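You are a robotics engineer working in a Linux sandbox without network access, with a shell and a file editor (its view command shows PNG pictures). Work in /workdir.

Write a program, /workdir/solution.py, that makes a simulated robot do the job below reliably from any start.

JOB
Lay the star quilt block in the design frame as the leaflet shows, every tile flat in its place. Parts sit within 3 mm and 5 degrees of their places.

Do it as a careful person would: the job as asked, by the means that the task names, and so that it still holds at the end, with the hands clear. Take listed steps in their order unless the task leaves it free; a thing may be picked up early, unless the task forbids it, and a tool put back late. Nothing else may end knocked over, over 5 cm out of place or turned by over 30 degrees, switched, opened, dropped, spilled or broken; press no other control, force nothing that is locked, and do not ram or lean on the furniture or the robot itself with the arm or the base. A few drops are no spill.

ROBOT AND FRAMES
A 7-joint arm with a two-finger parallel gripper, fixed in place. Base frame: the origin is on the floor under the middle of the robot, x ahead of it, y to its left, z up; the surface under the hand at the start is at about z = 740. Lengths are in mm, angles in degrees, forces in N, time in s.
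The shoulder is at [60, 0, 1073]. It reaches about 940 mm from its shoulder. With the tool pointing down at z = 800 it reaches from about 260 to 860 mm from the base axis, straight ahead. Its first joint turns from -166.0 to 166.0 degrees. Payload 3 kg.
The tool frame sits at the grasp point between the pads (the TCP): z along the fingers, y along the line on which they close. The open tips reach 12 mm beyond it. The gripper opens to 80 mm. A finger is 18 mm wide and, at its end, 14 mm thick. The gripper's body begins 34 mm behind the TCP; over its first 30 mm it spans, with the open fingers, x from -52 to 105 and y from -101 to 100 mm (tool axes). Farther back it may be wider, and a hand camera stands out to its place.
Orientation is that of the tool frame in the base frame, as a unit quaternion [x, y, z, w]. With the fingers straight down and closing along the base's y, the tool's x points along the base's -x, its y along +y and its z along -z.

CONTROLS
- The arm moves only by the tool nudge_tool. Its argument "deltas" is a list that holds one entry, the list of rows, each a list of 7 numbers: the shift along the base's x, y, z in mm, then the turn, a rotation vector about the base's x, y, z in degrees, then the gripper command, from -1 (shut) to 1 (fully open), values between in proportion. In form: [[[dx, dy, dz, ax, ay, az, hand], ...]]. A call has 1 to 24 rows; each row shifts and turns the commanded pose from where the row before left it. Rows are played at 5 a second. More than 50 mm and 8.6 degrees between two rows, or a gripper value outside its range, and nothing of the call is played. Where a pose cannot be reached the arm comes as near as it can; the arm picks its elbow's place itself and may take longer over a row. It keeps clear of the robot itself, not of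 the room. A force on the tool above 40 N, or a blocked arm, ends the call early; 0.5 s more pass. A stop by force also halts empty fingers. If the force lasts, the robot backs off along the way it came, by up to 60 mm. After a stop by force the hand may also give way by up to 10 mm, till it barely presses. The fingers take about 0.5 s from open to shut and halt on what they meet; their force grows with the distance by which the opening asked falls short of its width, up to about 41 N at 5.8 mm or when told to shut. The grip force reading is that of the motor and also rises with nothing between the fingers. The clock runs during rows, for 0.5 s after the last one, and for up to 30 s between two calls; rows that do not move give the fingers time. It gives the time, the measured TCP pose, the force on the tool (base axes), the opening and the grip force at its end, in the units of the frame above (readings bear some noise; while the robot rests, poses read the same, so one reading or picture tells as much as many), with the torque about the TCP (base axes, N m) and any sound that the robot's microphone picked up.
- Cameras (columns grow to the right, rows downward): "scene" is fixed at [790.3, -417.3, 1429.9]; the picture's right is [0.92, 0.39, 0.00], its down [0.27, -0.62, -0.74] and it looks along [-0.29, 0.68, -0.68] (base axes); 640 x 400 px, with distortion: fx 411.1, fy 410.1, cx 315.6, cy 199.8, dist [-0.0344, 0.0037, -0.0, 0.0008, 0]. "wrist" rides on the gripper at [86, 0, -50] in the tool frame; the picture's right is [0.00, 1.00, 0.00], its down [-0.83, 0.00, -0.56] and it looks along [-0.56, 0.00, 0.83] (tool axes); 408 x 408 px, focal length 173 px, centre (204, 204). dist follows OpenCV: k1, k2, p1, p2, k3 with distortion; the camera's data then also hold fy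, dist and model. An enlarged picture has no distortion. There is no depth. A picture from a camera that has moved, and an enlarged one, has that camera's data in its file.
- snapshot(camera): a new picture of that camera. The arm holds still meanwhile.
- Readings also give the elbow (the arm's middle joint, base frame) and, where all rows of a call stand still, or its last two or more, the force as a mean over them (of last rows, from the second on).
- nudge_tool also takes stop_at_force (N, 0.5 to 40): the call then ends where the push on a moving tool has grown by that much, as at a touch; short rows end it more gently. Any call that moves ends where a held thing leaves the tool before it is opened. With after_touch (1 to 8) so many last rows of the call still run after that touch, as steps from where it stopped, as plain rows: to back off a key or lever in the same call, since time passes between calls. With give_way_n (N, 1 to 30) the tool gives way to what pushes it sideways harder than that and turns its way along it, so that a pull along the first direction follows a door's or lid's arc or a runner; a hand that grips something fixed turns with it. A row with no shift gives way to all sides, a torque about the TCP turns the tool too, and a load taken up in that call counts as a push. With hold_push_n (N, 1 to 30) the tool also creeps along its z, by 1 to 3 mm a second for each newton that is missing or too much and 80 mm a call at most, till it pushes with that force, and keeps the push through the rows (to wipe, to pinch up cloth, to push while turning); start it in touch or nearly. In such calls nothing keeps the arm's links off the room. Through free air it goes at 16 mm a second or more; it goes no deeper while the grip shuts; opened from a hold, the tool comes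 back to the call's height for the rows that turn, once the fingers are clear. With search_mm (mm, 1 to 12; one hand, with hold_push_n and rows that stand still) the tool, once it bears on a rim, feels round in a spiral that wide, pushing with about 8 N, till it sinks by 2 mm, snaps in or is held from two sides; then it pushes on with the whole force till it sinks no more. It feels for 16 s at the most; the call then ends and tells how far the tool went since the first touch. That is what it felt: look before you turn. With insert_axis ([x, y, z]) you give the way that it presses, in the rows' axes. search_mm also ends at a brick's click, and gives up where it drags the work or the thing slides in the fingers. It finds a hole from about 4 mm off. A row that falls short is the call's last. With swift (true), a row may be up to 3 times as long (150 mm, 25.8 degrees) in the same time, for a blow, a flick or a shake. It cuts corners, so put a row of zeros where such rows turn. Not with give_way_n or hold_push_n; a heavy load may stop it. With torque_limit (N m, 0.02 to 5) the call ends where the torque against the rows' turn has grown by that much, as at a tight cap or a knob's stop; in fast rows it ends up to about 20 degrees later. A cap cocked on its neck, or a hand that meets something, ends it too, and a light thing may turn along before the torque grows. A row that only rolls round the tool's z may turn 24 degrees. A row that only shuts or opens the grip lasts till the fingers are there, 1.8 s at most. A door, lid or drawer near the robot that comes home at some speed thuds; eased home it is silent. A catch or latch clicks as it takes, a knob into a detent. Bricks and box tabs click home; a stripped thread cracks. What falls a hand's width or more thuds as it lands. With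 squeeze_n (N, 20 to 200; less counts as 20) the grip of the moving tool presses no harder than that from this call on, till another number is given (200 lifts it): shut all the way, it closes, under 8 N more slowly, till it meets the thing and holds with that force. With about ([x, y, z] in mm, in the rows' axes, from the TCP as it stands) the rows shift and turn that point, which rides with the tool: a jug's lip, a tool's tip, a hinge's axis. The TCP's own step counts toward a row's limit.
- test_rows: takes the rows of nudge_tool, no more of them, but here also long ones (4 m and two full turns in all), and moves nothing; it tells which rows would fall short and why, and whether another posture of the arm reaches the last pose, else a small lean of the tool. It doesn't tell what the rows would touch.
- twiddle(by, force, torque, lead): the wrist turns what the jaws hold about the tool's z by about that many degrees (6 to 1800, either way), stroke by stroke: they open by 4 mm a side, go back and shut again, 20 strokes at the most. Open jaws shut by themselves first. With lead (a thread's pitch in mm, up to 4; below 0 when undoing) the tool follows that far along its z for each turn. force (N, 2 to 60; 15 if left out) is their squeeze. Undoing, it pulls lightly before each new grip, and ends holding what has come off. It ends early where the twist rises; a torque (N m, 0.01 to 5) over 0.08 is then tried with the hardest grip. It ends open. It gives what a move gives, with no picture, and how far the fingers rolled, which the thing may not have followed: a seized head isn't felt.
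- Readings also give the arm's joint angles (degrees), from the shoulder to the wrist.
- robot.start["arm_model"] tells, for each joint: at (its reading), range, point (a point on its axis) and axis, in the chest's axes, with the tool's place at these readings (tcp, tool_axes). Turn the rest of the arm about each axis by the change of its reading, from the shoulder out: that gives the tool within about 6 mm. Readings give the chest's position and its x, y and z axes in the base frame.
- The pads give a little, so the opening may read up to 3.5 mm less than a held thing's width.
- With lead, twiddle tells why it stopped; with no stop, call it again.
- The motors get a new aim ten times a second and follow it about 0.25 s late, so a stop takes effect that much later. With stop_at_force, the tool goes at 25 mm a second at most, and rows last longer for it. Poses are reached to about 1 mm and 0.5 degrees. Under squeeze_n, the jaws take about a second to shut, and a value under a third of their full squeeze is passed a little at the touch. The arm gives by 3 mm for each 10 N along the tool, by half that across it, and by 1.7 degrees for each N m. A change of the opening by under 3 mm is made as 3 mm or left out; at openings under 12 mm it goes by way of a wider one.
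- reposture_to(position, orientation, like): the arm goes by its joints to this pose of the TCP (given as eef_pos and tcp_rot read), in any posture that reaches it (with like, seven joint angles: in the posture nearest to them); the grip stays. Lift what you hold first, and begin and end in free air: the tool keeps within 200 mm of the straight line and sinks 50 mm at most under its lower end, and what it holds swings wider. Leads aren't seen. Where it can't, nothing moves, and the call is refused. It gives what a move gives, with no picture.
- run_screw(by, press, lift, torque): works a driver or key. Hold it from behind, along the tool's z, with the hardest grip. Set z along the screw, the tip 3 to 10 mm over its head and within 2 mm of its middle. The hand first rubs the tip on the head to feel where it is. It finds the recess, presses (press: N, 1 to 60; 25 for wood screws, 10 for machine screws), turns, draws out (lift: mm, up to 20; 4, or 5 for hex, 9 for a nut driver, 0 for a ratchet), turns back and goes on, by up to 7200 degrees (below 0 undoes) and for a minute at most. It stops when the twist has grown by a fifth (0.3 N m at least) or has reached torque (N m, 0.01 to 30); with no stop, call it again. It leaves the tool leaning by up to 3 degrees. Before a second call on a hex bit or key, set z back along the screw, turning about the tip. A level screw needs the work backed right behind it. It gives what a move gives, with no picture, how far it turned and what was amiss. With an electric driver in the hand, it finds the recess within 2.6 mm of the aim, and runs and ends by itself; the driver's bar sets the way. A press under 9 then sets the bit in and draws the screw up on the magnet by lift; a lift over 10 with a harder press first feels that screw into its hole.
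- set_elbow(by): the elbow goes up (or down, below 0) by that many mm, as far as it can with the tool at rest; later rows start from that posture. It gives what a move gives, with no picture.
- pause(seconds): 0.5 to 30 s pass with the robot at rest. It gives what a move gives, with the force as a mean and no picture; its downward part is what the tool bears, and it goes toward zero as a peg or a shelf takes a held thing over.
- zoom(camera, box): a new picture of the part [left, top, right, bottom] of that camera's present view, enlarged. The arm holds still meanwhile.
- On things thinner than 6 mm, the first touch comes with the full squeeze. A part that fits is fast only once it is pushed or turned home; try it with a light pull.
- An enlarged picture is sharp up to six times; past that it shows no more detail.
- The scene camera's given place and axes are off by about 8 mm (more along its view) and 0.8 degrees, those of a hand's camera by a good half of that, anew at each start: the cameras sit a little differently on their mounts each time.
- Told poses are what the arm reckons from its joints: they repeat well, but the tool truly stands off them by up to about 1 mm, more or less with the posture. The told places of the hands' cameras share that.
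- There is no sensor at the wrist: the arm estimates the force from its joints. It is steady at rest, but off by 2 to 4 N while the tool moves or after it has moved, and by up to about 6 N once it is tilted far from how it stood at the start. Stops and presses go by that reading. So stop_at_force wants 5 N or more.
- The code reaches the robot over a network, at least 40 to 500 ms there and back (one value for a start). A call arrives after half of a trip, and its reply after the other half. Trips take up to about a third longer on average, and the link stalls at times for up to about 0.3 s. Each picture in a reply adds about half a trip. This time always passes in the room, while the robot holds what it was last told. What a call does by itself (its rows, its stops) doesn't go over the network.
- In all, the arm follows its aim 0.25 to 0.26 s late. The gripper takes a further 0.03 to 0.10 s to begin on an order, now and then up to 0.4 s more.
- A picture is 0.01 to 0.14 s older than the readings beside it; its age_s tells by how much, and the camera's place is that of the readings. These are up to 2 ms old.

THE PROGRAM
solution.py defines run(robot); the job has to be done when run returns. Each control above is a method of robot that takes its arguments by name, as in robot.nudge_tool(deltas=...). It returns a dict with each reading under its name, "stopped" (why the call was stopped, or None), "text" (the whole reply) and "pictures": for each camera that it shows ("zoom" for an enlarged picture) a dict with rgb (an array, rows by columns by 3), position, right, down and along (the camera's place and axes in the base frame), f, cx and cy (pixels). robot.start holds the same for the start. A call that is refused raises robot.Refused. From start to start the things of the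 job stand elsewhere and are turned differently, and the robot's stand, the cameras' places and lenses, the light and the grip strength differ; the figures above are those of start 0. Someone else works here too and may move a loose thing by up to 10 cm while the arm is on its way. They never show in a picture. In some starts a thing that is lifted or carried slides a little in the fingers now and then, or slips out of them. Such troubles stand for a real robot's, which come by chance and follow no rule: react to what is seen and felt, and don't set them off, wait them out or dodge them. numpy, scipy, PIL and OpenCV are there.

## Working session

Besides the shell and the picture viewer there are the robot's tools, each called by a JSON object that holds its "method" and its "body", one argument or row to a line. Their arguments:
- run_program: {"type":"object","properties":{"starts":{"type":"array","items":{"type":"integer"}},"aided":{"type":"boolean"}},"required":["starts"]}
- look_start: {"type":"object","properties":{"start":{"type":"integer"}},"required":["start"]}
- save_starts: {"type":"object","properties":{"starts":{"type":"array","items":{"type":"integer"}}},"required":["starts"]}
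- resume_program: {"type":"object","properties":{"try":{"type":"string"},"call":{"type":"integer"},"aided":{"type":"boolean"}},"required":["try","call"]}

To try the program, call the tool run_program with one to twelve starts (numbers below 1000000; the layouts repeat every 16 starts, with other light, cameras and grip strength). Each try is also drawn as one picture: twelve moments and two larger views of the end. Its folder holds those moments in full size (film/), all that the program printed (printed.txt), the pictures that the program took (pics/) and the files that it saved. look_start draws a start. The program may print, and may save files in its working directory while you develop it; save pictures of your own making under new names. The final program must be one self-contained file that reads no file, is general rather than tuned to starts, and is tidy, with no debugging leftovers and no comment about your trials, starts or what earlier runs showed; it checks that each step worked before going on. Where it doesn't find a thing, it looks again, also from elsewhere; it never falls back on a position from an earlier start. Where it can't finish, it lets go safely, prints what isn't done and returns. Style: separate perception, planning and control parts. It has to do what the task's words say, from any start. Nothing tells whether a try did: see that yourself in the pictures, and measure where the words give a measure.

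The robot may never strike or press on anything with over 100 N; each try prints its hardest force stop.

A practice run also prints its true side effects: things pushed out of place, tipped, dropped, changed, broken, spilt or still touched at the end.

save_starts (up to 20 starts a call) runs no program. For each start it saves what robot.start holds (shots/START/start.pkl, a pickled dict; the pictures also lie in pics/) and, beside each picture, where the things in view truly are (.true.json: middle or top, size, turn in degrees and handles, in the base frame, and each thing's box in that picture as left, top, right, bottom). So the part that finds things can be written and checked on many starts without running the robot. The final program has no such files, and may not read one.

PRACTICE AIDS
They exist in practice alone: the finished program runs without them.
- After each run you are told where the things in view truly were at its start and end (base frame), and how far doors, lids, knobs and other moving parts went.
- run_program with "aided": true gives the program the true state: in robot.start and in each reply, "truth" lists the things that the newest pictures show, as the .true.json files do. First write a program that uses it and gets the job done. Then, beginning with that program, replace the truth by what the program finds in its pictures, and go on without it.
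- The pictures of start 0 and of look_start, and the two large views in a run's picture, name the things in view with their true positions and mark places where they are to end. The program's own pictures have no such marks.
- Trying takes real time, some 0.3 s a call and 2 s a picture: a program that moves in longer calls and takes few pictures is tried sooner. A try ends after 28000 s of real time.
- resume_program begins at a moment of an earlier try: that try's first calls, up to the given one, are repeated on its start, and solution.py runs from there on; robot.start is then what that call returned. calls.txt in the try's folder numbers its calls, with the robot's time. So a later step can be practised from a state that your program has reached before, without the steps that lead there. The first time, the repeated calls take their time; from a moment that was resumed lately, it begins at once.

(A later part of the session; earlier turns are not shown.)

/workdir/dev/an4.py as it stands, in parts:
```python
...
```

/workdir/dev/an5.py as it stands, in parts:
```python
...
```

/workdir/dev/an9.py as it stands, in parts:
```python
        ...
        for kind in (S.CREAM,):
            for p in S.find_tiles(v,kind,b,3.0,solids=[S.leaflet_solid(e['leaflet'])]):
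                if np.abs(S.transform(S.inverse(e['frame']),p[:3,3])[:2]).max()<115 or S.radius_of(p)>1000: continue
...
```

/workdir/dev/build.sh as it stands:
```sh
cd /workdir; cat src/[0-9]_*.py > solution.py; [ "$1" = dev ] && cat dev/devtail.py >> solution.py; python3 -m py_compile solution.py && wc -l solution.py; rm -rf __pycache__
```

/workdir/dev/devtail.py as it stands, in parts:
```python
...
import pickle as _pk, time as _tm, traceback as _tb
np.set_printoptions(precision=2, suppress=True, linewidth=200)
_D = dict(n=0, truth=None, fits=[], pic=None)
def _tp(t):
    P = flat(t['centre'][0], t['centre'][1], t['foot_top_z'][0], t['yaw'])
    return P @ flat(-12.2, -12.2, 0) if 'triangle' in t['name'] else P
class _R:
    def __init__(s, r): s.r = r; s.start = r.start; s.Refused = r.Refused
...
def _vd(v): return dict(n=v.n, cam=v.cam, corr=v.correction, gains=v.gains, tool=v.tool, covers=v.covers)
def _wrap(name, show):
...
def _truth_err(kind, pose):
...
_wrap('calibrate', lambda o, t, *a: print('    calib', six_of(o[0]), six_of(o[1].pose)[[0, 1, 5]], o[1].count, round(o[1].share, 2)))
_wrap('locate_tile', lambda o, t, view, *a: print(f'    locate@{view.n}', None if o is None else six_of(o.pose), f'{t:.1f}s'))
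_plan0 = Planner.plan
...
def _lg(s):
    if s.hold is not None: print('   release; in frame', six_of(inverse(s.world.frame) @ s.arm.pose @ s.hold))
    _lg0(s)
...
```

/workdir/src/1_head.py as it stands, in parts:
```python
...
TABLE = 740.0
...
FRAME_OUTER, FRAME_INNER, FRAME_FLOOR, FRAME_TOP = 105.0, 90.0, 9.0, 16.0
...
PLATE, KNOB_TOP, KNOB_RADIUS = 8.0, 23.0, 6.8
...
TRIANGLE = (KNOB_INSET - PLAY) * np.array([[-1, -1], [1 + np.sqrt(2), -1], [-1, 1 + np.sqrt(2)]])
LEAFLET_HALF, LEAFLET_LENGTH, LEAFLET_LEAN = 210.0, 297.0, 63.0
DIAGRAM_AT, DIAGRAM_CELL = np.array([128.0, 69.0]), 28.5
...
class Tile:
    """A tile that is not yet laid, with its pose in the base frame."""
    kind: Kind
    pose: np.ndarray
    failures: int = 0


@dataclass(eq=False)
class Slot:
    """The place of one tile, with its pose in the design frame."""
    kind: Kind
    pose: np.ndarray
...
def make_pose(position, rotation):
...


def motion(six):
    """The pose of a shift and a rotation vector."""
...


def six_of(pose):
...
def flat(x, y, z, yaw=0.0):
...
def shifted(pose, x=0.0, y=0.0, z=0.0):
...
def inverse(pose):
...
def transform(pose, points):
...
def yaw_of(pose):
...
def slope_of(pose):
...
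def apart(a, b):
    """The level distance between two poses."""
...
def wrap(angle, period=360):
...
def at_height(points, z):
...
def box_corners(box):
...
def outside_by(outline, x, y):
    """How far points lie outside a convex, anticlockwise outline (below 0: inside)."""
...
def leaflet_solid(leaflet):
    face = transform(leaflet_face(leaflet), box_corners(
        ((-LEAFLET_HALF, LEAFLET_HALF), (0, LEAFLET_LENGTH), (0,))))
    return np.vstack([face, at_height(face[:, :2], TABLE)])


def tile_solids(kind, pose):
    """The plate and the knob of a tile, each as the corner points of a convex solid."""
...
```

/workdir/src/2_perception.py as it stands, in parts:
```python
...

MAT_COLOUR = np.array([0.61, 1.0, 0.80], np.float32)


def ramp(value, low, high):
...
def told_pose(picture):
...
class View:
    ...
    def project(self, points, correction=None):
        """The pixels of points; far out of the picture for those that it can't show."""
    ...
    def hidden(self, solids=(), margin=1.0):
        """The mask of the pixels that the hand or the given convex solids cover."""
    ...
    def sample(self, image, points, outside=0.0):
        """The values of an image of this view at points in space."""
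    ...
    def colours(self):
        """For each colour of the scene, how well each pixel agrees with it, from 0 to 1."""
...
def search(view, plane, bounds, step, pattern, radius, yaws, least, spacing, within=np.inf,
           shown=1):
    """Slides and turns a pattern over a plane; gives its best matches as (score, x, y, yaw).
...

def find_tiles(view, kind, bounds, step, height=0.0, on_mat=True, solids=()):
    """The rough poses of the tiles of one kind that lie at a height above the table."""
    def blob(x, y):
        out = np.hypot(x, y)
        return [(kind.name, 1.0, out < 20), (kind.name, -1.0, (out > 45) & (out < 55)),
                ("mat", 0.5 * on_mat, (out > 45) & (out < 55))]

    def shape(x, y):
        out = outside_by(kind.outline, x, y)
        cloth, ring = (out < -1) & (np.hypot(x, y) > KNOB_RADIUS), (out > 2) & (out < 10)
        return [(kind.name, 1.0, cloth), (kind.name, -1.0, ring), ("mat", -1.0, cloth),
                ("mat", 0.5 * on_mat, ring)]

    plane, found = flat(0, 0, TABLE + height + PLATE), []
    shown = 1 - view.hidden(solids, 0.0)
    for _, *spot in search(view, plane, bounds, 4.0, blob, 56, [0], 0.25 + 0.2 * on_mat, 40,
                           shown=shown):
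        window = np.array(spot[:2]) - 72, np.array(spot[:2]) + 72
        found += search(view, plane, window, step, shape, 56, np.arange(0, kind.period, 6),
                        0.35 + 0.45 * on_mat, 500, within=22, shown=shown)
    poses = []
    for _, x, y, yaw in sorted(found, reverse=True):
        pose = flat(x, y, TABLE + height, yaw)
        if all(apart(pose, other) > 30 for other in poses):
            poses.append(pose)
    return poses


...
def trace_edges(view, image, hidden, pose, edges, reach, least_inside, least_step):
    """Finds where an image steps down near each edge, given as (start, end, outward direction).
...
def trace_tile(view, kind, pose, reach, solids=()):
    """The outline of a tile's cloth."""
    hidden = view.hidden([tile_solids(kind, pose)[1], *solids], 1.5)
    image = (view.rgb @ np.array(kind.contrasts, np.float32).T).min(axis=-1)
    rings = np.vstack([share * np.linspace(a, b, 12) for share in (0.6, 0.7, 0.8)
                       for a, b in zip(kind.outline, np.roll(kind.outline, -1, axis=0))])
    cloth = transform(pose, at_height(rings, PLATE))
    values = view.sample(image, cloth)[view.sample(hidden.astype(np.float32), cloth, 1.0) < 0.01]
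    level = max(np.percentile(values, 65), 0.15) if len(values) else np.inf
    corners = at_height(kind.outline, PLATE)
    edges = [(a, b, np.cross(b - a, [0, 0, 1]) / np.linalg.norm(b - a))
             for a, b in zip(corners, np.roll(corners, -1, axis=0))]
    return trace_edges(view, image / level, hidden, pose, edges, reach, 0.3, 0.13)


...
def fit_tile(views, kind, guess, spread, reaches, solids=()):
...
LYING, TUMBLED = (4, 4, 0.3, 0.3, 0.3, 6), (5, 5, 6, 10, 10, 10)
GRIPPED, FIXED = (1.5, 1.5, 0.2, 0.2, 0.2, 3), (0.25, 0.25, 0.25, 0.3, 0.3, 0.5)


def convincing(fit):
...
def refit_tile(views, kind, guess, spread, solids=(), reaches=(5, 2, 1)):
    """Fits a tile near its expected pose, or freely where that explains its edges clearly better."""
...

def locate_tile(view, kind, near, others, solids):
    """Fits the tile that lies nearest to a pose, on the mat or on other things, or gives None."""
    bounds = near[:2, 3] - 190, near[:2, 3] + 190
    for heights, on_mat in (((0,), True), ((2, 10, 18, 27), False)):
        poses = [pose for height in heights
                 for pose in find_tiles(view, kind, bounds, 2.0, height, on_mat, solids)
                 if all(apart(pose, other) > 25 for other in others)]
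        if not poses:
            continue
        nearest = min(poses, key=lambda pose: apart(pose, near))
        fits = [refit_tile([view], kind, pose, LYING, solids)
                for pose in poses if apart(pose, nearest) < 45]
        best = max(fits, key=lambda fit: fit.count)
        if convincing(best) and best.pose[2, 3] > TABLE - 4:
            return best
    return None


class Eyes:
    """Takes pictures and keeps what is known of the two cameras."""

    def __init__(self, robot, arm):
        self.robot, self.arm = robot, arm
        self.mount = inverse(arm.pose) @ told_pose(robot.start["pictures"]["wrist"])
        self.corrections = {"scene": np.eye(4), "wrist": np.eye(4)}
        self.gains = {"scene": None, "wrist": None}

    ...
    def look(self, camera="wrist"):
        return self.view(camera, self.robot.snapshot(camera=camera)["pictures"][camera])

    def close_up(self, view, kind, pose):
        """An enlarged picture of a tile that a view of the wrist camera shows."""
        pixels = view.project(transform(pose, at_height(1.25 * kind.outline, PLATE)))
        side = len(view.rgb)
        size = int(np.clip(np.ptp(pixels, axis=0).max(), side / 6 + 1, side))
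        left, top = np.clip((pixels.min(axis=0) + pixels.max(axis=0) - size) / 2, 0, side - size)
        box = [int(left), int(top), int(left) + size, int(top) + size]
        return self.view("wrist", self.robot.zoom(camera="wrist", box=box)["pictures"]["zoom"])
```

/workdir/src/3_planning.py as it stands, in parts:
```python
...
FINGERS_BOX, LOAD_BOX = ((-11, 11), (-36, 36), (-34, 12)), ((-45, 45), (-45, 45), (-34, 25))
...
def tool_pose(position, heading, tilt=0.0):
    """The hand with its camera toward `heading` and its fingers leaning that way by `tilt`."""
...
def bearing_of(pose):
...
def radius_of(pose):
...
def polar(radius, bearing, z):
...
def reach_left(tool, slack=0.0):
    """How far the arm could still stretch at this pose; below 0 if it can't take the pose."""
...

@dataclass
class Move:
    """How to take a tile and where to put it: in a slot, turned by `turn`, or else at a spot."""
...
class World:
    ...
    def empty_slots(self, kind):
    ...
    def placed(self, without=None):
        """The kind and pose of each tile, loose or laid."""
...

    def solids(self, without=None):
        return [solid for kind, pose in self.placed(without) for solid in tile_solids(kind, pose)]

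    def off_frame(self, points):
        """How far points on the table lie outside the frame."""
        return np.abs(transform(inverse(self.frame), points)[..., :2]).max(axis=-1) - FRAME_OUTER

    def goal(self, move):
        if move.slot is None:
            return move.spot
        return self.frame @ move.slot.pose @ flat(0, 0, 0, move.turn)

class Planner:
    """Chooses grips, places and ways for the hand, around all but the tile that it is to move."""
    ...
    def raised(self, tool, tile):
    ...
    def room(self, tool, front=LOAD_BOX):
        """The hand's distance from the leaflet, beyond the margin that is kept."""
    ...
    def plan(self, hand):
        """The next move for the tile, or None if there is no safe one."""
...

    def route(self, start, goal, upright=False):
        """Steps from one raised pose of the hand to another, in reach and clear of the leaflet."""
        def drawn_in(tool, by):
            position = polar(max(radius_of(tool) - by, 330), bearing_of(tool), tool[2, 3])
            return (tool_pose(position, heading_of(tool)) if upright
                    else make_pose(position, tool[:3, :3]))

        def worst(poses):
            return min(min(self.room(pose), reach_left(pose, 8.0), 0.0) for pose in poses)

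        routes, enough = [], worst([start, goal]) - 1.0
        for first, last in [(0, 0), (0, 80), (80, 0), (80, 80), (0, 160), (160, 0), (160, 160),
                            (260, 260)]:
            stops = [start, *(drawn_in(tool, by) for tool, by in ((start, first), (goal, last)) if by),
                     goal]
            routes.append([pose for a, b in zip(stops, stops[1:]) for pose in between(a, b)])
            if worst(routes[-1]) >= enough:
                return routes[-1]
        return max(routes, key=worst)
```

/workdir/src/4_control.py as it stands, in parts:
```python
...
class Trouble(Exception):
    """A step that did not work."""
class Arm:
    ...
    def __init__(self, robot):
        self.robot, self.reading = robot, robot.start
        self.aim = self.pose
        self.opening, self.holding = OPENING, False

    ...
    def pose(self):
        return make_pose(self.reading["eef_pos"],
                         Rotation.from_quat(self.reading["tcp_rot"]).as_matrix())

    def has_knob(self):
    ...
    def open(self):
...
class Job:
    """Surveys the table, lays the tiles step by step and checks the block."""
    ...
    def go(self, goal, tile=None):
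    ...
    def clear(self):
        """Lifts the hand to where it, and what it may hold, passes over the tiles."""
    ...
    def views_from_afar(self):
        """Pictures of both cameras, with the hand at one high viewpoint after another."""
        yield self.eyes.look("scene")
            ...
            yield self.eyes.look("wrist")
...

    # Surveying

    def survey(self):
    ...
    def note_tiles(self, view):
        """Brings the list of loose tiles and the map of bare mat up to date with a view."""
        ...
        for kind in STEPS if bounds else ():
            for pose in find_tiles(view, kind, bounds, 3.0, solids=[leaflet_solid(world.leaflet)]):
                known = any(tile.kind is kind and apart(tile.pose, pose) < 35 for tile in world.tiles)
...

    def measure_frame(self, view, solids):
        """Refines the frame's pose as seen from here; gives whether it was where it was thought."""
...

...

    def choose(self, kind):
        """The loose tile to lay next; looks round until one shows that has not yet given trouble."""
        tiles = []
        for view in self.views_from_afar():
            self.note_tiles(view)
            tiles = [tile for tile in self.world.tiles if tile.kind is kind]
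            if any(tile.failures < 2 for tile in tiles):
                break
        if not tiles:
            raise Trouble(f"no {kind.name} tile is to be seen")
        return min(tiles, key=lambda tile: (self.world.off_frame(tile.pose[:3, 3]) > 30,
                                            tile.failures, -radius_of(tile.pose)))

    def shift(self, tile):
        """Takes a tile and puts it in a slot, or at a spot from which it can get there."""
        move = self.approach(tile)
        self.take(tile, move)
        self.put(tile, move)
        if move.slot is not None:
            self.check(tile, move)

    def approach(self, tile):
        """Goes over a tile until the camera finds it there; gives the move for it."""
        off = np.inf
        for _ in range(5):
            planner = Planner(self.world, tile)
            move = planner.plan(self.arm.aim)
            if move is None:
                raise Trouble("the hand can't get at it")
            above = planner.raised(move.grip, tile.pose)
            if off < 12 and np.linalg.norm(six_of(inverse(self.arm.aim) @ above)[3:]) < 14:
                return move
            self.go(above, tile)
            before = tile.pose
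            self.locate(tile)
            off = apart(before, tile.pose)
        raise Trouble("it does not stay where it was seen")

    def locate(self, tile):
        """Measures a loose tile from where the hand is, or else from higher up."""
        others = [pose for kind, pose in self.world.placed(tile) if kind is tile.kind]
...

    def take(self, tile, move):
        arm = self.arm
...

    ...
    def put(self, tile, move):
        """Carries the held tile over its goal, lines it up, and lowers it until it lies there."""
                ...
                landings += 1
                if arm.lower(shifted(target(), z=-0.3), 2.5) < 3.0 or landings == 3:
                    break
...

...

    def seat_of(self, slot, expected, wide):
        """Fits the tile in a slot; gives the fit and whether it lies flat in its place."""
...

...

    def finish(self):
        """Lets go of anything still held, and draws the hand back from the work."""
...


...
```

View /tmp/a.png

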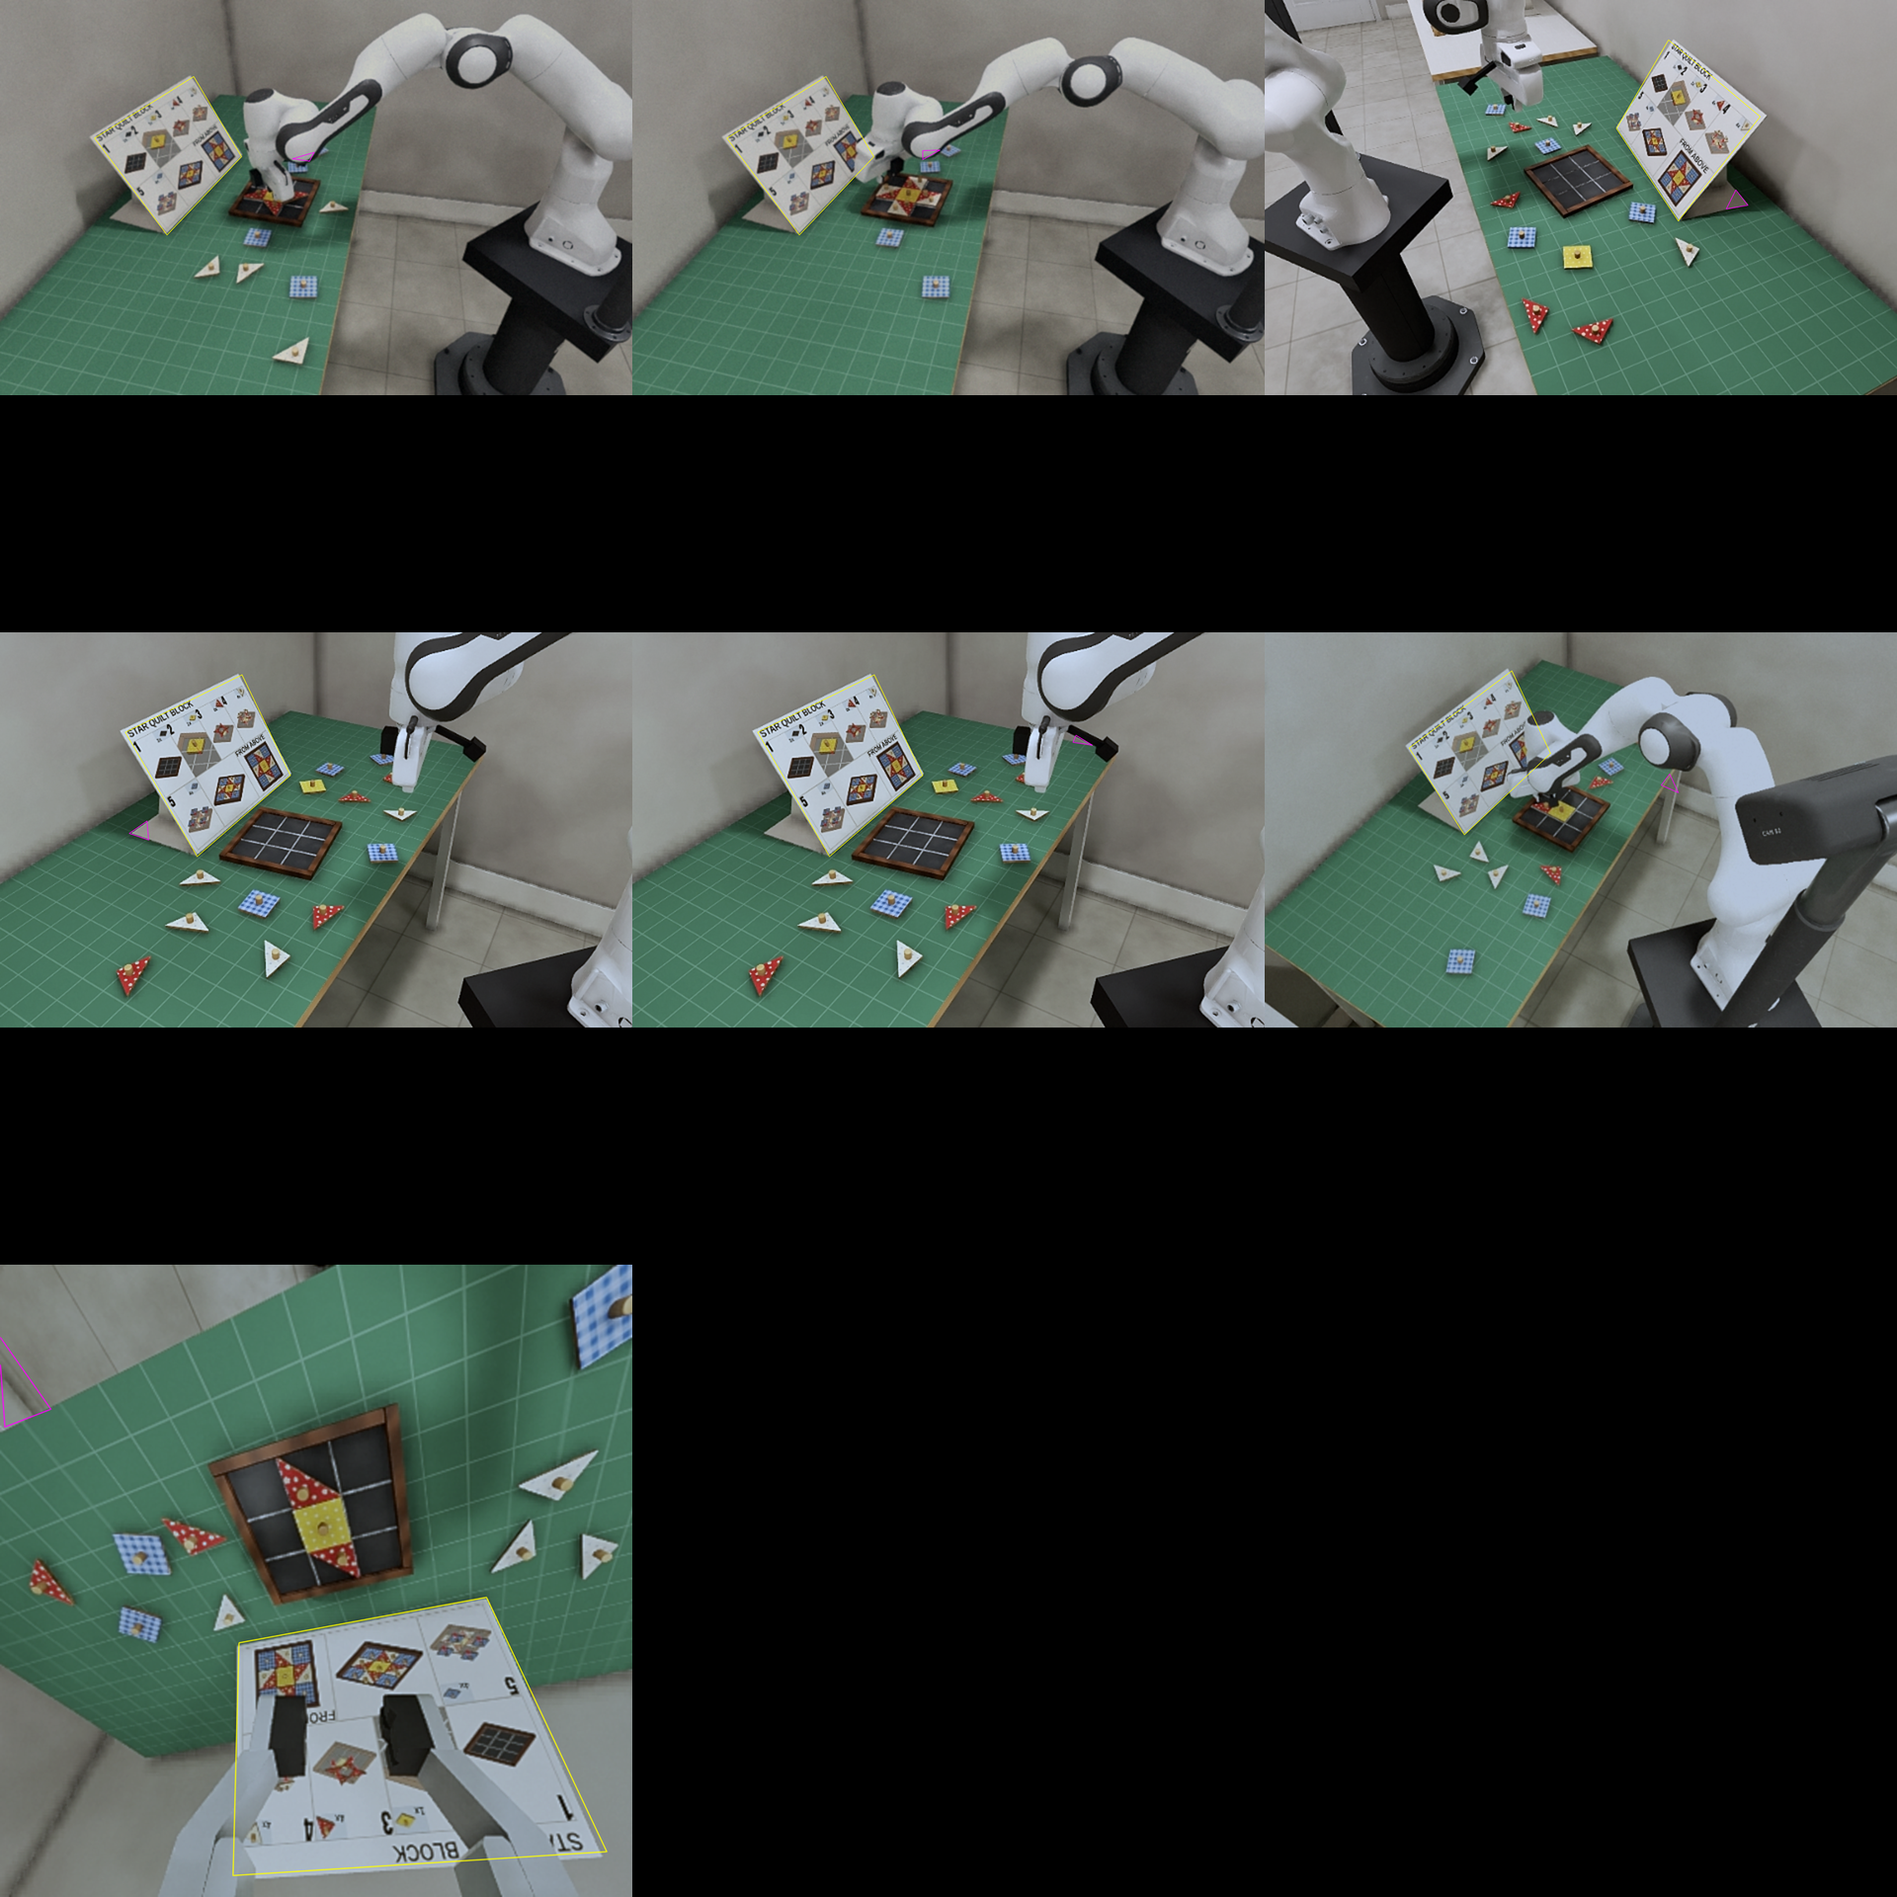

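```bash
cd /workdir; python3 - <<'E'
def sub(path, pairs):
    s=open(path).read()
    for a,b in pairs:
        assert s.count(a)==1,(path,s.count(a),a)
        s=s.replace(a,b)
    open(path,'w').write(s)

sub('src/1_head.py',[
('LEAFLET_HALF, LEAFLET_LENGTH, LEAFLET_LEAN = 210.0, 297.0, 63.0','LEAFLET_HALF, LEAFLET_LENGTH, LEAFLET_LEAN, LEAFLET_DEPTH = 210.0, 297.0, 63.0, 210.0'),
('''    return np.vstack([face, at_height(face[:, :2], TABLE)])
''','''    foot = transform(leaflet, box_corners(((-LEAFLET_HALF, LEAFLET_HALF), (0, LEAFLET_DEPTH), (0,))))
    return np.vstack([face, foot])
'''),
('''    failures: int = 0

''','''    failures: int = 0

    @property
    def on_mat(self):
        return abs(self.pose[2, 3] - TABLE) < 2.5 and slope_of(self.pose) < 3

'''),
])

s=open('src/2_perception.py').read()
a=s.index('def find_tiles('); b=s.index('@dataclass\nclass EdgePoints')
s=s[:a]+'''def find_blobs(view, kind, bounds, height, on_mat, shown):
    """The middles of the patches of a tile's colour and size, at a height above the table."""
    def blob(x, y):
        out = np.hypot(x, y)
        ring = (out > 45) & (out < 55)
        return [(kind.name, 1.0, out < 20), (kind.name, -1.0, ring), ("mat", 0.5 * on_mat, ring)]

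    z = TABLE + height + PLATE
    return [np.array([x, y, z]) for _, x, y, _ in search(view, flat(0, 0, z), bounds, 4.0, blob, 56,
                                                         [0], 0.25 + 0.2 * on_mat, 40, shown=shown)]


def match_tile(view, kind, plane, step, on_mat, shown):
    """The best match of a tile's cloth near the origin of a plane: a list of one (score, pose)."""
    def shape(x, y):
        out = outside_by(kind.outline, x, y)
        cloth, ring = (out < -1) & (np.hypot(x, y) > KNOB_RADIUS), (out > 2) & (out < 10)
        return [(kind.name, 1.0, cloth), (kind.name, -1.0, ring), ("mat", -1.0, cloth),
                ("mat", 0.5 * on_mat, ring)]

    window = np.full(2, -72), np.full(2, 72)
    matches = search(view, plane, window, step, shape, 56, np.arange(0, kind.period, 3 * step),
                     0.3 + 0.5 * on_mat, 500, within=22, shown=shown)
    return [(score, plane @ flat(x, y, -PLATE, yaw)) for score, x, y, yaw in matches]


def find_tiles(view, kind, bounds, solids=()):
    """The rough poses of the tiles of one kind that lie free on the mat."""
    shown = 1 - view.hidden(solids, 0.0)
    found = [match for spot in find_blobs(view, kind, bounds, 0, True, shown)
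             for match in match_tile(view, kind, flat(*spot), 2.0, True, shown)]
    border = kind.outline * (1 + 11 / np.abs(kind.outline).min())
    border = at_height(np.linspace(border, np.roll(border, -1, axis=0), 10).reshape(-1, 2), PLATE)
    poses = []
    for _, pose in sorted(found, key=lambda match: -match[0]):
        free = view.sample(view.colours["mat"], transform(pose, border)).mean() > 0.5
        if free and all(apart(pose, other) > 30 for other in poses):
            poses.append(pose)
    return poses


TUMBLES = ([(0, 0, height) for height in (0, 9, 17, 32)]
           + [(slope, way, height) for slope, height in ((15, 10), (15, 24), (30, 20), (30, 32), (45, 30))
              for way in range(0, 360, 45)])


def stray_blobs(view, kind, bounds, others, solids=()):
    """Patches of a tile's colour that the other tiles of its kind don't account for."""
    theirs = view.hidden([tile_solids(kind, pose)[0] for pose in others], 2.0)
    shown = ((1 - view.hidden(solids, 0.0)) * (1 - 0.7 * theirs)).astype(np.float32)
    return find_blobs(view, kind, bounds, FRAME_FLOOR, False, shown), shown


def guess_tumbled(view, kind, spot, shown):
    """The likeliest rough poses of a tile that is seen at a spot, lying or leaning on anything."""
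    eye, found = view.pose[:3, 3], []
    for slope, way, height in TUMBLES:
        middle = eye + (spot - eye) * (TABLE + height + PLATE - eye[2]) / (spot[2] - eye[2])
        plane = flat(*middle, way) @ motion([0, 0, 0, slope, 0, 0])
        found += match_tile(view, kind, plane, 3.0, False, shown)
    return [pose for _, pose in sorted(found, key=lambda match: -match[0])[:10]]


'''+s[b:]
a=s.index('def locate_tile('); b=s.index('class Eyes:')
s=s[:a]+'''def locate_lying(view, kind, near, others):
    """Fits the tile that lies on the mat nearest to a pose, or gives None."""
    poses = [pose for pose in find_tiles(view, kind, (near[:2, 3] - 190, near[:2, 3] + 190))
             if all(apart(pose, other) > 25 for other in others)]
    if not poses:
        return None
    fit = refit_tile([view], kind, min(poses, key=lambda pose: apart(pose, near)), LYING)
    return fit if convincing(fit) else None


def locate_tumbled(views, kind, guesses, others, solids):
    """Fits a tile freely to views from several sides, from the best of some guesses."""
    fits = [fit_tile(views, kind, guess, TUMBLED, reaches, solids)
            for guess in guesses for reaches in ((4, 2, 1), (10, 5, 2, 1))]
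    fits = [fit for fit in fits if convincing(fit) and fit.pose[2, 3] > TABLE - 3
            and all(np.linalg.norm(fit.pose[:3, 3] - other[:3, 3]) > 7 for other in others)]
    return max(fits, key=lambda fit: fit.count, default=None)


def lies_in(place, kind, pose):
    """Whether a tile at this pose lies flat in a place."""
    error = inverse(place) @ pose
    return (np.hypot(*error[:2, 3]) < 1.9 and abs(error[2, 3]) < 1.6 and slope_of(error) < 2.0
            and abs(wrap(yaw_of(error), kind.period)) < 2.8)


'''+s[b:]
open('src/2_perception.py','w').write(s)
sub('src/2_perception.py',[
('''    return trace_edges(view, image / level, hidden, pose, edges, reach, 0.3, 0.13)
''','''    points = trace_edges(view, image / level, hidden, pose, edges, reach, 0.3, 0.13)
    points.found -= BLOOM * points.normal
    return points
'''),
('''MAT_COLOUR = np.array([0.61, 1.0, 0.80], np.float32)
''','''MAT_COLOUR = np.array([0.61, 1.0, 0.80], np.float32)
BLOOM = 0.3  # pixels by which bright cloth spreads over its darker surroundings
'''),
('''        self.corrections = {"scene"''','''        self.mount_equations = [np.c_[np.zeros((3, 3)), 0.3 * np.eye(3), np.zeros(3)]]
        self.corrections = {"scene"'''),
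('''        return self.view(camera, self.robot.snapshot(camera=camera)["pictures"][camera])
''','''        picture = self.robot.snapshot(camera=camera)["pictures"][camera]
        if camera == "wrist":
            self.refine_mount(told_pose(picture))
        return self.view(camera, picture)

    def refine_mount(self, camera):
        """Splits the way from the TCP to the camera into its mount and a bias of the arm's reading."""
        axes = camera[:3, :3] @ self.mount[:3, :3].T
        self.mount_equations.append(np.c_[axes, np.eye(3), camera[:3, 3] - self.arm.reading["eef_pos"]])
        equations = np.vstack(self.mount_equations)
        solution = np.linalg.lstsq(equations[:, :6], equations[:, 6], rcond=None)[0]
        self.mount[:3, 3] = solution[:3]
        self.arm.set_bias(solution[3:])
'''),
('''    def close_up(self, view, kind, pose):
        """An enlarged picture of a tile that a view of the wrist camera shows."""
        pixels = view.project(transform(pose, at_height(1.25 * kind.outline, PLATE)))
''','''    def close_up(self, view, kind, *poses):
        """An enlarged picture of a tile, at any of some poses, in a view of the wrist camera."""
        pixels = view.project(np.vstack([transform(pose, at_height(1.25 * kind.outline, PLATE))
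                                         for pose in poses]))
'''),
])

sub('src/3_planning.py',[
('''    def solids(self, without=None):
        return [solid for kind, pose in self.placed(without) for solid in tile_solids(kind, pose)]
''','''    def solids(self, without=None):
        return [solid for kind, pose in self.placed(without) for solid in tile_solids(kind, pose)]

    def knobs_round(self, place):
        """The knobs that may hide the edges of a tile at this place."""
        return [tile_solids(kind, pose)[1] for kind, pose in self.placed() if apart(pose, place) > 15]

    def like(self, tile):
        """The poses of the other tiles of the same kind."""
        return [pose for kind, pose in self.placed(tile) if kind is tile.kind]
'''),
('''    def route(self, start, goal, upright=False):''','''    def viewpoints(self, place):
        """Poses of the hand from which its camera shows a place, from different sides."""
        bearing, found = bearing_of(place), []
        for turn in (180, 260, 100, 330):
            for inward in range(0, 240, 20):
                position = polar(max(radius_of(place) - inward, 330), bearing, TABLE + 115 + inward / 3)
                tool = tool_pose(position, bearing + turn)
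                if reach_left(tool) > 5 and self.room(tool, FINGERS_BOX) > 0:
                    found.append(tool)
                    break
        return found

    def route(self, start, goal, upright=False):'''),
])

s=open('src/4_control.py').read()
a=s.index('    def choose(self, kind):'); b=s.index('    def take(self, tile, move):')
s=s[:a]+'''    def choose(self, kind):
        """The loose tile to lay next; looks round until one shows that has given little trouble."""
        world, tiles = self.world, []
        for count, view in enumerate(self.views_from_afar()):
            self.note_tiles(view)
            if count > 0:
                self.note_strays(view, kind)
            tiles = [tile for tile in world.tiles if tile.kind is kind]
            if any(tile.failures < 2 + count // 3 for tile in tiles):
                break
        if not tiles:
            raise Trouble(f"no {kind.name} tile is to be seen")
        return min(tiles, key=lambda tile: (tile.failures - 3 * (not tile.on_mat),
                                            -radius_of(tile.pose)))

    def shift(self, tile):
        """Takes a tile and puts it in a slot, or at a spot from which it can get there."""
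        if not tile.on_mat:
            self.examine(tile)
            if self.accept(tile):
                return
        move = self.approach(tile)
        self.take(tile, move)
        self.put(tile, move)
        if move.slot is not None:
            self.check(tile)

    def approach(self, tile):
        """Goes over a tile until the camera finds it there; gives the move for it."""
        off = np.inf
        for _ in range(5):
            planner = Planner(self.world, tile)
            move = planner.plan(self.arm.aim)
            if move is None:
                raise Trouble("the hand can't get at it")
            above = planner.raised(move.grip, tile.pose)
            if off < 12 and np.linalg.norm(six_of(inverse(self.arm.aim) @ above)[3:]) < 14:
                return move
            self.go(above, tile)
            before = tile.pose
            off = apart(before, tile.pose) if self.locate(tile) else np.inf
        raise Trouble("it does not stay where it was seen")

    def locate(self, tile):
        """Measures a loose tile anew; gives whether that could be done from where the hand is."""
        view = self.eyes.look()
        if tile.on_mat:
            fit = locate_lying(view, tile.kind, tile.pose, self.world.like(tile))
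        else:
            fit = fit_tile([self.eyes.close_up(view, tile.kind, tile.pose)], tile.kind, tile.pose,
                           SETTLED, (3, 1.5, 1), self.world.knobs_round(tile.pose))
        if convincing(fit):
            tile.pose = fit.pose
        else:
            self.examine(tile)
        return convincing(fit)

    def examine(self, tile):
        """Finds a tile near where it is thought to be, however it lies, from two sides or more."""
        world, kind = self.world, tile.kind
        others, views, guesses = world.like(tile), [], []
        for wide in self.views_of(tile.pose):
            bounds = tile.pose[:2, 3] - 220, tile.pose[:2, 3] + 220
            spots, shown = stray_blobs(wide, kind, bounds, others, [leaflet_solid(world.leaflet)])
            if not spots:
                continue
            spot = min(spots, key=lambda spot: apart(flat(*spot), tile.pose))
            found = guess_tumbled(wide, kind, spot, shown)
            if found:
                guesses += found
                views.append(self.eyes.close_up(wide, kind, *found))
            if len(views) > 1:
                fit = locate_tumbled(views, kind, guesses, others, world.knobs_round(guesses[0]))
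                if fit is not None:
                    tile.pose = fit.pose
                    return
        if world.off_frame(tile.pose[:3, 3]) < 30 or not tile.on_mat:
            world.tiles.remove(tile)
        raise Trouble("it is not where it was seen")

'''+s[b:]
a=s.index('    def seat_of('); b=s.index('    def finish(self):')
s=s[:a]+'''    def fit_laid(self, wide, kind, pose):
        view = self.eyes.close_up(wide, kind, pose)
        return refit_tile([view], kind, pose, LAID, self.world.knobs_round(pose))

    def accept(self, tile):
        """Counts a tile as laid if it lies flat in an empty slot; gives whether it does."""
        for slot in self.world.empty_slots(tile.kind):
            if lies_in(self.world.frame @ slot.pose, tile.kind, tile.pose):
                slot.filled = True
                self.world.tiles.remove(tile)
                return True
        return False

    def check(self, tile):
        view = self.eyes.look()
        self.measure_frame(view, self.world.solids())
        fit = self.fit_laid(view, tile.kind, tile.pose)
        if convincing(fit):
            tile.pose = fit.pose
        if not (convincing(fit) and self.accept(tile)):
            raise Trouble("it does not seem to lie flat in its place")

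    def inspect(self):
        """Looks over the whole block; tiles that are out of place count as loose again."""
        world, doubtful = self.world, list(self.world.slots)
        for view in self.views_of(world.frame):
            if not self.measure_frame(view, world.solids()):
                continue
            for slot in list(doubtful):
                place = world.frame @ slot.pose
                fit = self.fit_laid(view, slot.kind, place)
                if convincing(fit) and lies_in(place, slot.kind, fit.pose):
                    doubtful.remove(slot)
            if not doubtful:
                return True
        for slot in doubtful:
            slot.filled = False
            world.tiles.append(Tile(slot.kind, world.frame @ slot.pose))
        return False

'''+s[b:]
open('src/4_control.py','w').write(s)
sub('src/4_control.py',[
('''        self.aim = self.pose
        self.opening''','''        self.bias = np.zeros(3)
        self.aim = self.pose
        self.opening'''),
('''        return make_pose(self.reading["eef_pos"],
                         Rotation.from_quat(self.reading["tcp_rot"]).as_matrix())
''','''        return make_pose(self.bias + self.reading["eef_pos"],
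                         Rotation.from_quat(self.reading["tcp_rot"]).as_matrix())

    def set_bias(self, bias):
        self.aim, self.bias = shifted(self.aim, *(bias - self.bias)), bias
'''),
('''    # Surveying
''','''    def views_of(self, place):
        """Pictures of the hand's camera of one place, from one side after another."""
        self.clear()
        for viewpoint in Planner(self.world).viewpoints(place):
            self.go(viewpoint)
            yield self.eyes.look()

    # Surveying
'''),
('find_tiles(view, kind, bounds, 3.0, solids=[leaflet_solid(world.leaflet)])','find_tiles(view, kind, bounds, [leaflet_solid(world.leaflet)])'),
('''    def measure_frame(self, view, solids):''','''    def note_strays(self, view, kind):
        """Adds to the list what may be a tile that lies in the frame or on other tiles."""
        world = self.world
        others = [pose for other, pose in world.placed() if other is kind]
        bounds = world.frame[:2, 3] - 600, world.frame[:2, 3] + 600
        for spot in stray_blobs(view, kind, bounds, others, [leaflet_solid(world.leaflet)])[0]:
            pose = flat(*spot[:2], TABLE + FRAME_FLOOR)
            if world.off_frame(spot) < 30 or any(apart(pose, tile.pose) < 70 and tile.kind is not kind
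                                                 for tile in world.tiles):
                world.tiles.append(Tile(kind, pose, failures=1))

    def measure_frame(self, view, solids):'''),
('''            self.check(tile, move)''','''            self.check(tile)''') if False else ('< 3.0 or landings == 3','< 1.9 or landings == 3'),
])
sub('src/2_perception.py',[
('''GRIPPED, FIXED = (1.5, 1.5, 0.2, 0.2, 0.2, 3), (0.25, 0.25, 0.25, 0.3, 0.3, 0.5)
''','''GRIPPED, FIXED = (1.5, 1.5, 0.2, 0.2, 0.2, 3), (0.25, 0.25, 0.25, 0.3, 0.3, 0.5)
LAID, SETTLED = (1.5, 1.5, 0.8, 0.5, 0.5, 2), (1.0, 1.0, 0.5, 0.5, 0.5, 1)
''')])

sub('dev/devtail.py',[
("np.set_printoptions(precision=2, suppress=True, linewidth=200)\n","""np.set_printoptions(precision=2, suppress=True, linewidth=200)
_log = open('log.txt', 'w'); _print = print
def print(*a):
    _print(*a, file=_log, flush=True)
    if not str(a[0]).startswith(' '): _print(f"[{_D['n']}]", *a)
"""),
("_wrap('locate_tile', lambda o, t, view, *a: print(f'    locate@{view.n}', None if o is None else six_of(o.pose), f'{t:.1f}s'))",
"""_wrap('locate_lying', lambda o, t, view, kind, near, *a: print(f'    locate@{view.n}' if o is not None and apart(o.pose, near) < 20 else f'MOVED@{view.n} from {near[:2, 3].round()}', None if o is None else six_of(o.pose), f'{t:.1f}s'))
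def _s_tumbled(o, t, views, kind, guesses, others, solids):
    print(f'tumbled@{[v.n for v in views]}', None if o is None else f'{six_of(o.pose)} sl {slope_of(o.pose):.1f} {o.count} {o.share:.2f} ' + _truth_err(kind, o.pose), f'{t:.1f}s')
    _D['fits'].append(dict(what='tumbled', view=_vd(views[0]), views=[_vd(v) for v in views], kind=kind.name, guesses=guesses, others=others, solids=solids, pose=o and o.pose, truth=_D['truth']))
_wrap('locate_tumbled', _s_tumbled)
_mh0 = Job.measure_hold
def _mh(s, tile, *a):
    h = s.hold; o = _mh0(s, tile, *a); d = six_of(inverse(h) @ s.hold)
    if np.abs(d).max() > 1: print('SLID', tile.kind.name, d, 'hold', s.hold[:3, 3])
    return o
Job.measure_hold = _mh"""),
("print('   release; in frame', six_of(inverse(s.world.frame) @ s.arm.pose @ s.hold))","print('   release; in frame', six_of(inverse(s.world.frame) @ s.arm.pose @ s.hold), 'bias', *s.arm.bias.round(1).astype(str))"),
])
E
sed -i 's/p=np.array(re.findall(r.-?\\d+\\.\\d\*.,l),float)/p=np.array(re.findall(r"-?\\d+\\.\\d*",l)[:6],float)/' dev/an4.py dev/an5.py; grep -n "findall" dev/an4.py; sh dev/build.sh dev; cat dev/t_plan.py
```

```text
9:            p=np.array(re.findall(r"-?\d+\.\d*",l)[:6],float); P=S.motion(p)
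1602 solution.py
from load import *
for s in range(16):
    d=start(s); T=truth(s); w=S.World(); w.frame=true_pose(T[0]); w.slots=S.star_slots(False)
    tool=S.make_pose(d['eef_pos'],S.Rotation.from_quat(d['tcp_rot']).as_matrix()); pic=d['pictures']['scene']
    v=S.View(pic,np.eye(4),S.white_balance(pic['rgb']),tool,S.arm_solids(tool,d['elbow']))
    F=S.find_frame(v); v.correction,_=S.calibrate([v],[F],w.frame,S.SCENE_DOUBT)
    L=S.find_leaflet(v,w.frame)[0]; r=S.read_diagram(v,L); w.leaflet=L@S.flat(r[1][0] if r else 0,0,0)
    w.bare|=v.shows_mat(S.SPOTS,50)>.95
    det=[(k,P) for k in S.STEPS for P in S.find_tiles(v,k,v.mat_bounds(40),3.0,solids=[S.leaflet_solid(w.leaflet)])]
    w.tiles=[S.Tile([k for k in S.STEPS if t['name'].startswith(k.name)][0],true_pose(t)) for t in T if 'tile' in t['name']]
    fp=[(k.name,P[:2,3]) for k,P in det if min(S.apart(P,t.pose) for t in w.tiles if t.kind is k)>20]
    out=[]; hand=S.shifted(S.grip_pose(w.frame,S.bearing_of(w.frame)+180,0),z=44); t0=time.time()
    for k in S.STEPS:
        for tile in sorted([t for t in w.tiles if t.kind is k],key=lambda t:-S.radius_of(t.pose)):
            for _ in range(3):
                p=S.Planner(w,tile); m=p.plan(hand)
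                if m is None: out.append(k.name[0]+'NONE'); break
                g=w.goal(m); tool=g@S.inverse(tile.pose)@m.grip
                a,b=p.raised(m.grip,tile.pose),p.raised(tool,g)
                R=p.route(hand,a,True)+p.route(a,b); hand=b
                bad=min(min(p.room(q),S.reach_left(q,8)) for q in R)
                out.append(f"{k.name[0]}{S.slope_of(m.grip):.0f}{'>' if m.slot is None else ''}/{p.strain(m.grip)+p.strain(tool):.0f}/{len(R)}"+(f'BAD{bad:.0f}' if bad<0 else ''))
                if m.slot: m.slot.filled=True; w.tiles.remove(tile); break
                tile.pose=g
    print(s,r and r[0],len(det),fp,w.bare.sum(),*out,f'{time.time()-t0:.0f}s')
```

```bash
cd /workdir/dev; sed -i 's/v.mat_bounds(40),3.0,solids=/v.mat_bounds(40),solids=/' t_plan.py; sed -i 's/b,3.0,solids=/b,solids=/' an9.py; (python3 t_plan.py | cut -c1-60 > /tmp/o1) & python3 an9.py 2>&1 | tail -8; wait; cat /tmp/o1
```

```text
    ^
    _encode_tile(im, fp, tile, bufsize, None, exc)
    ~~~~~~~~~~~~^^^^^^^^^^^^^^^^^^^^^^^^^^^^^^^^^^
    encoder.setimage(im.im, extents)
    ~~~~~~~~~~~~~~~~^^^^^^^^^^^^^^^^
ValueError: cannot write empty image
0 False 13 [] 248 y0/0/12 r0/0/21 r0/0/17 r0/0/20 r0/0/21 c0
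1 False 8 [] 69 y0/0/11 r12/2/35BAD-1 r0/0/20 r0/0/15 r0/0/2
2 False 12 [] 171 y0/0/10 r0/0/19 r0/0/20 r0/0/18 r0/0/26 c8
3 False 12 [] 166 y0/0/8 r0/0/25 r0/0/11 r0/1/25 r0/0/34 c0/
4 False 13 [] 76 y8/1/24 r12/2/24 r0/0/22 r0/1/10 r0/0/17 c0
5 False 13 [] 76 y4/1/28 r28/5/27 r0/0/22 r0/0/20 r0/1/35 c0
6 False 12 [] 73 y24/5/31 r0/0/22 r0/1/22 r0/0/15 r0/1/43 c0
7 False 12 [] 95 y0/0/10 r4/1/32 r0/0/15 r0/0/24 r0/0/14 c32
8 False 13 [] 92 y0/0/10 r0/0/17 r0/0/10 r0/0/23 r0/0/16 c24
9 False 11 [] 50 y0/0/10 r0/0/15 r0/0/18 r0/0/19 r0/0/19 c0/
10 False 13 [] 125 y32/5/31 r0/0/19 r0/0/10 r0/0/12 r0/1/28 
11 False 13 [] 175 y0/0/12 r0/0/13 r0/0/21 r0/0/25 r0/0/49 c
12 False 13 [] 159 y0/0/8 r8/2/27 r0/0/16 r0/0/26 r0/0/21 c0
13 False 13 [] 195 y0/0/12 r0/0/15 r0/0/21 r0/0/19 r0/0/31 c
14 False 13 [] 17 y0/0/10 r4/1/35 r0/0/28 r0/0/18 r0/0/12 c3
15 False 12 [] 56 y0/0/10 r12/2/47 r0/0/22 r0/0/10 r0/0/24 c
```

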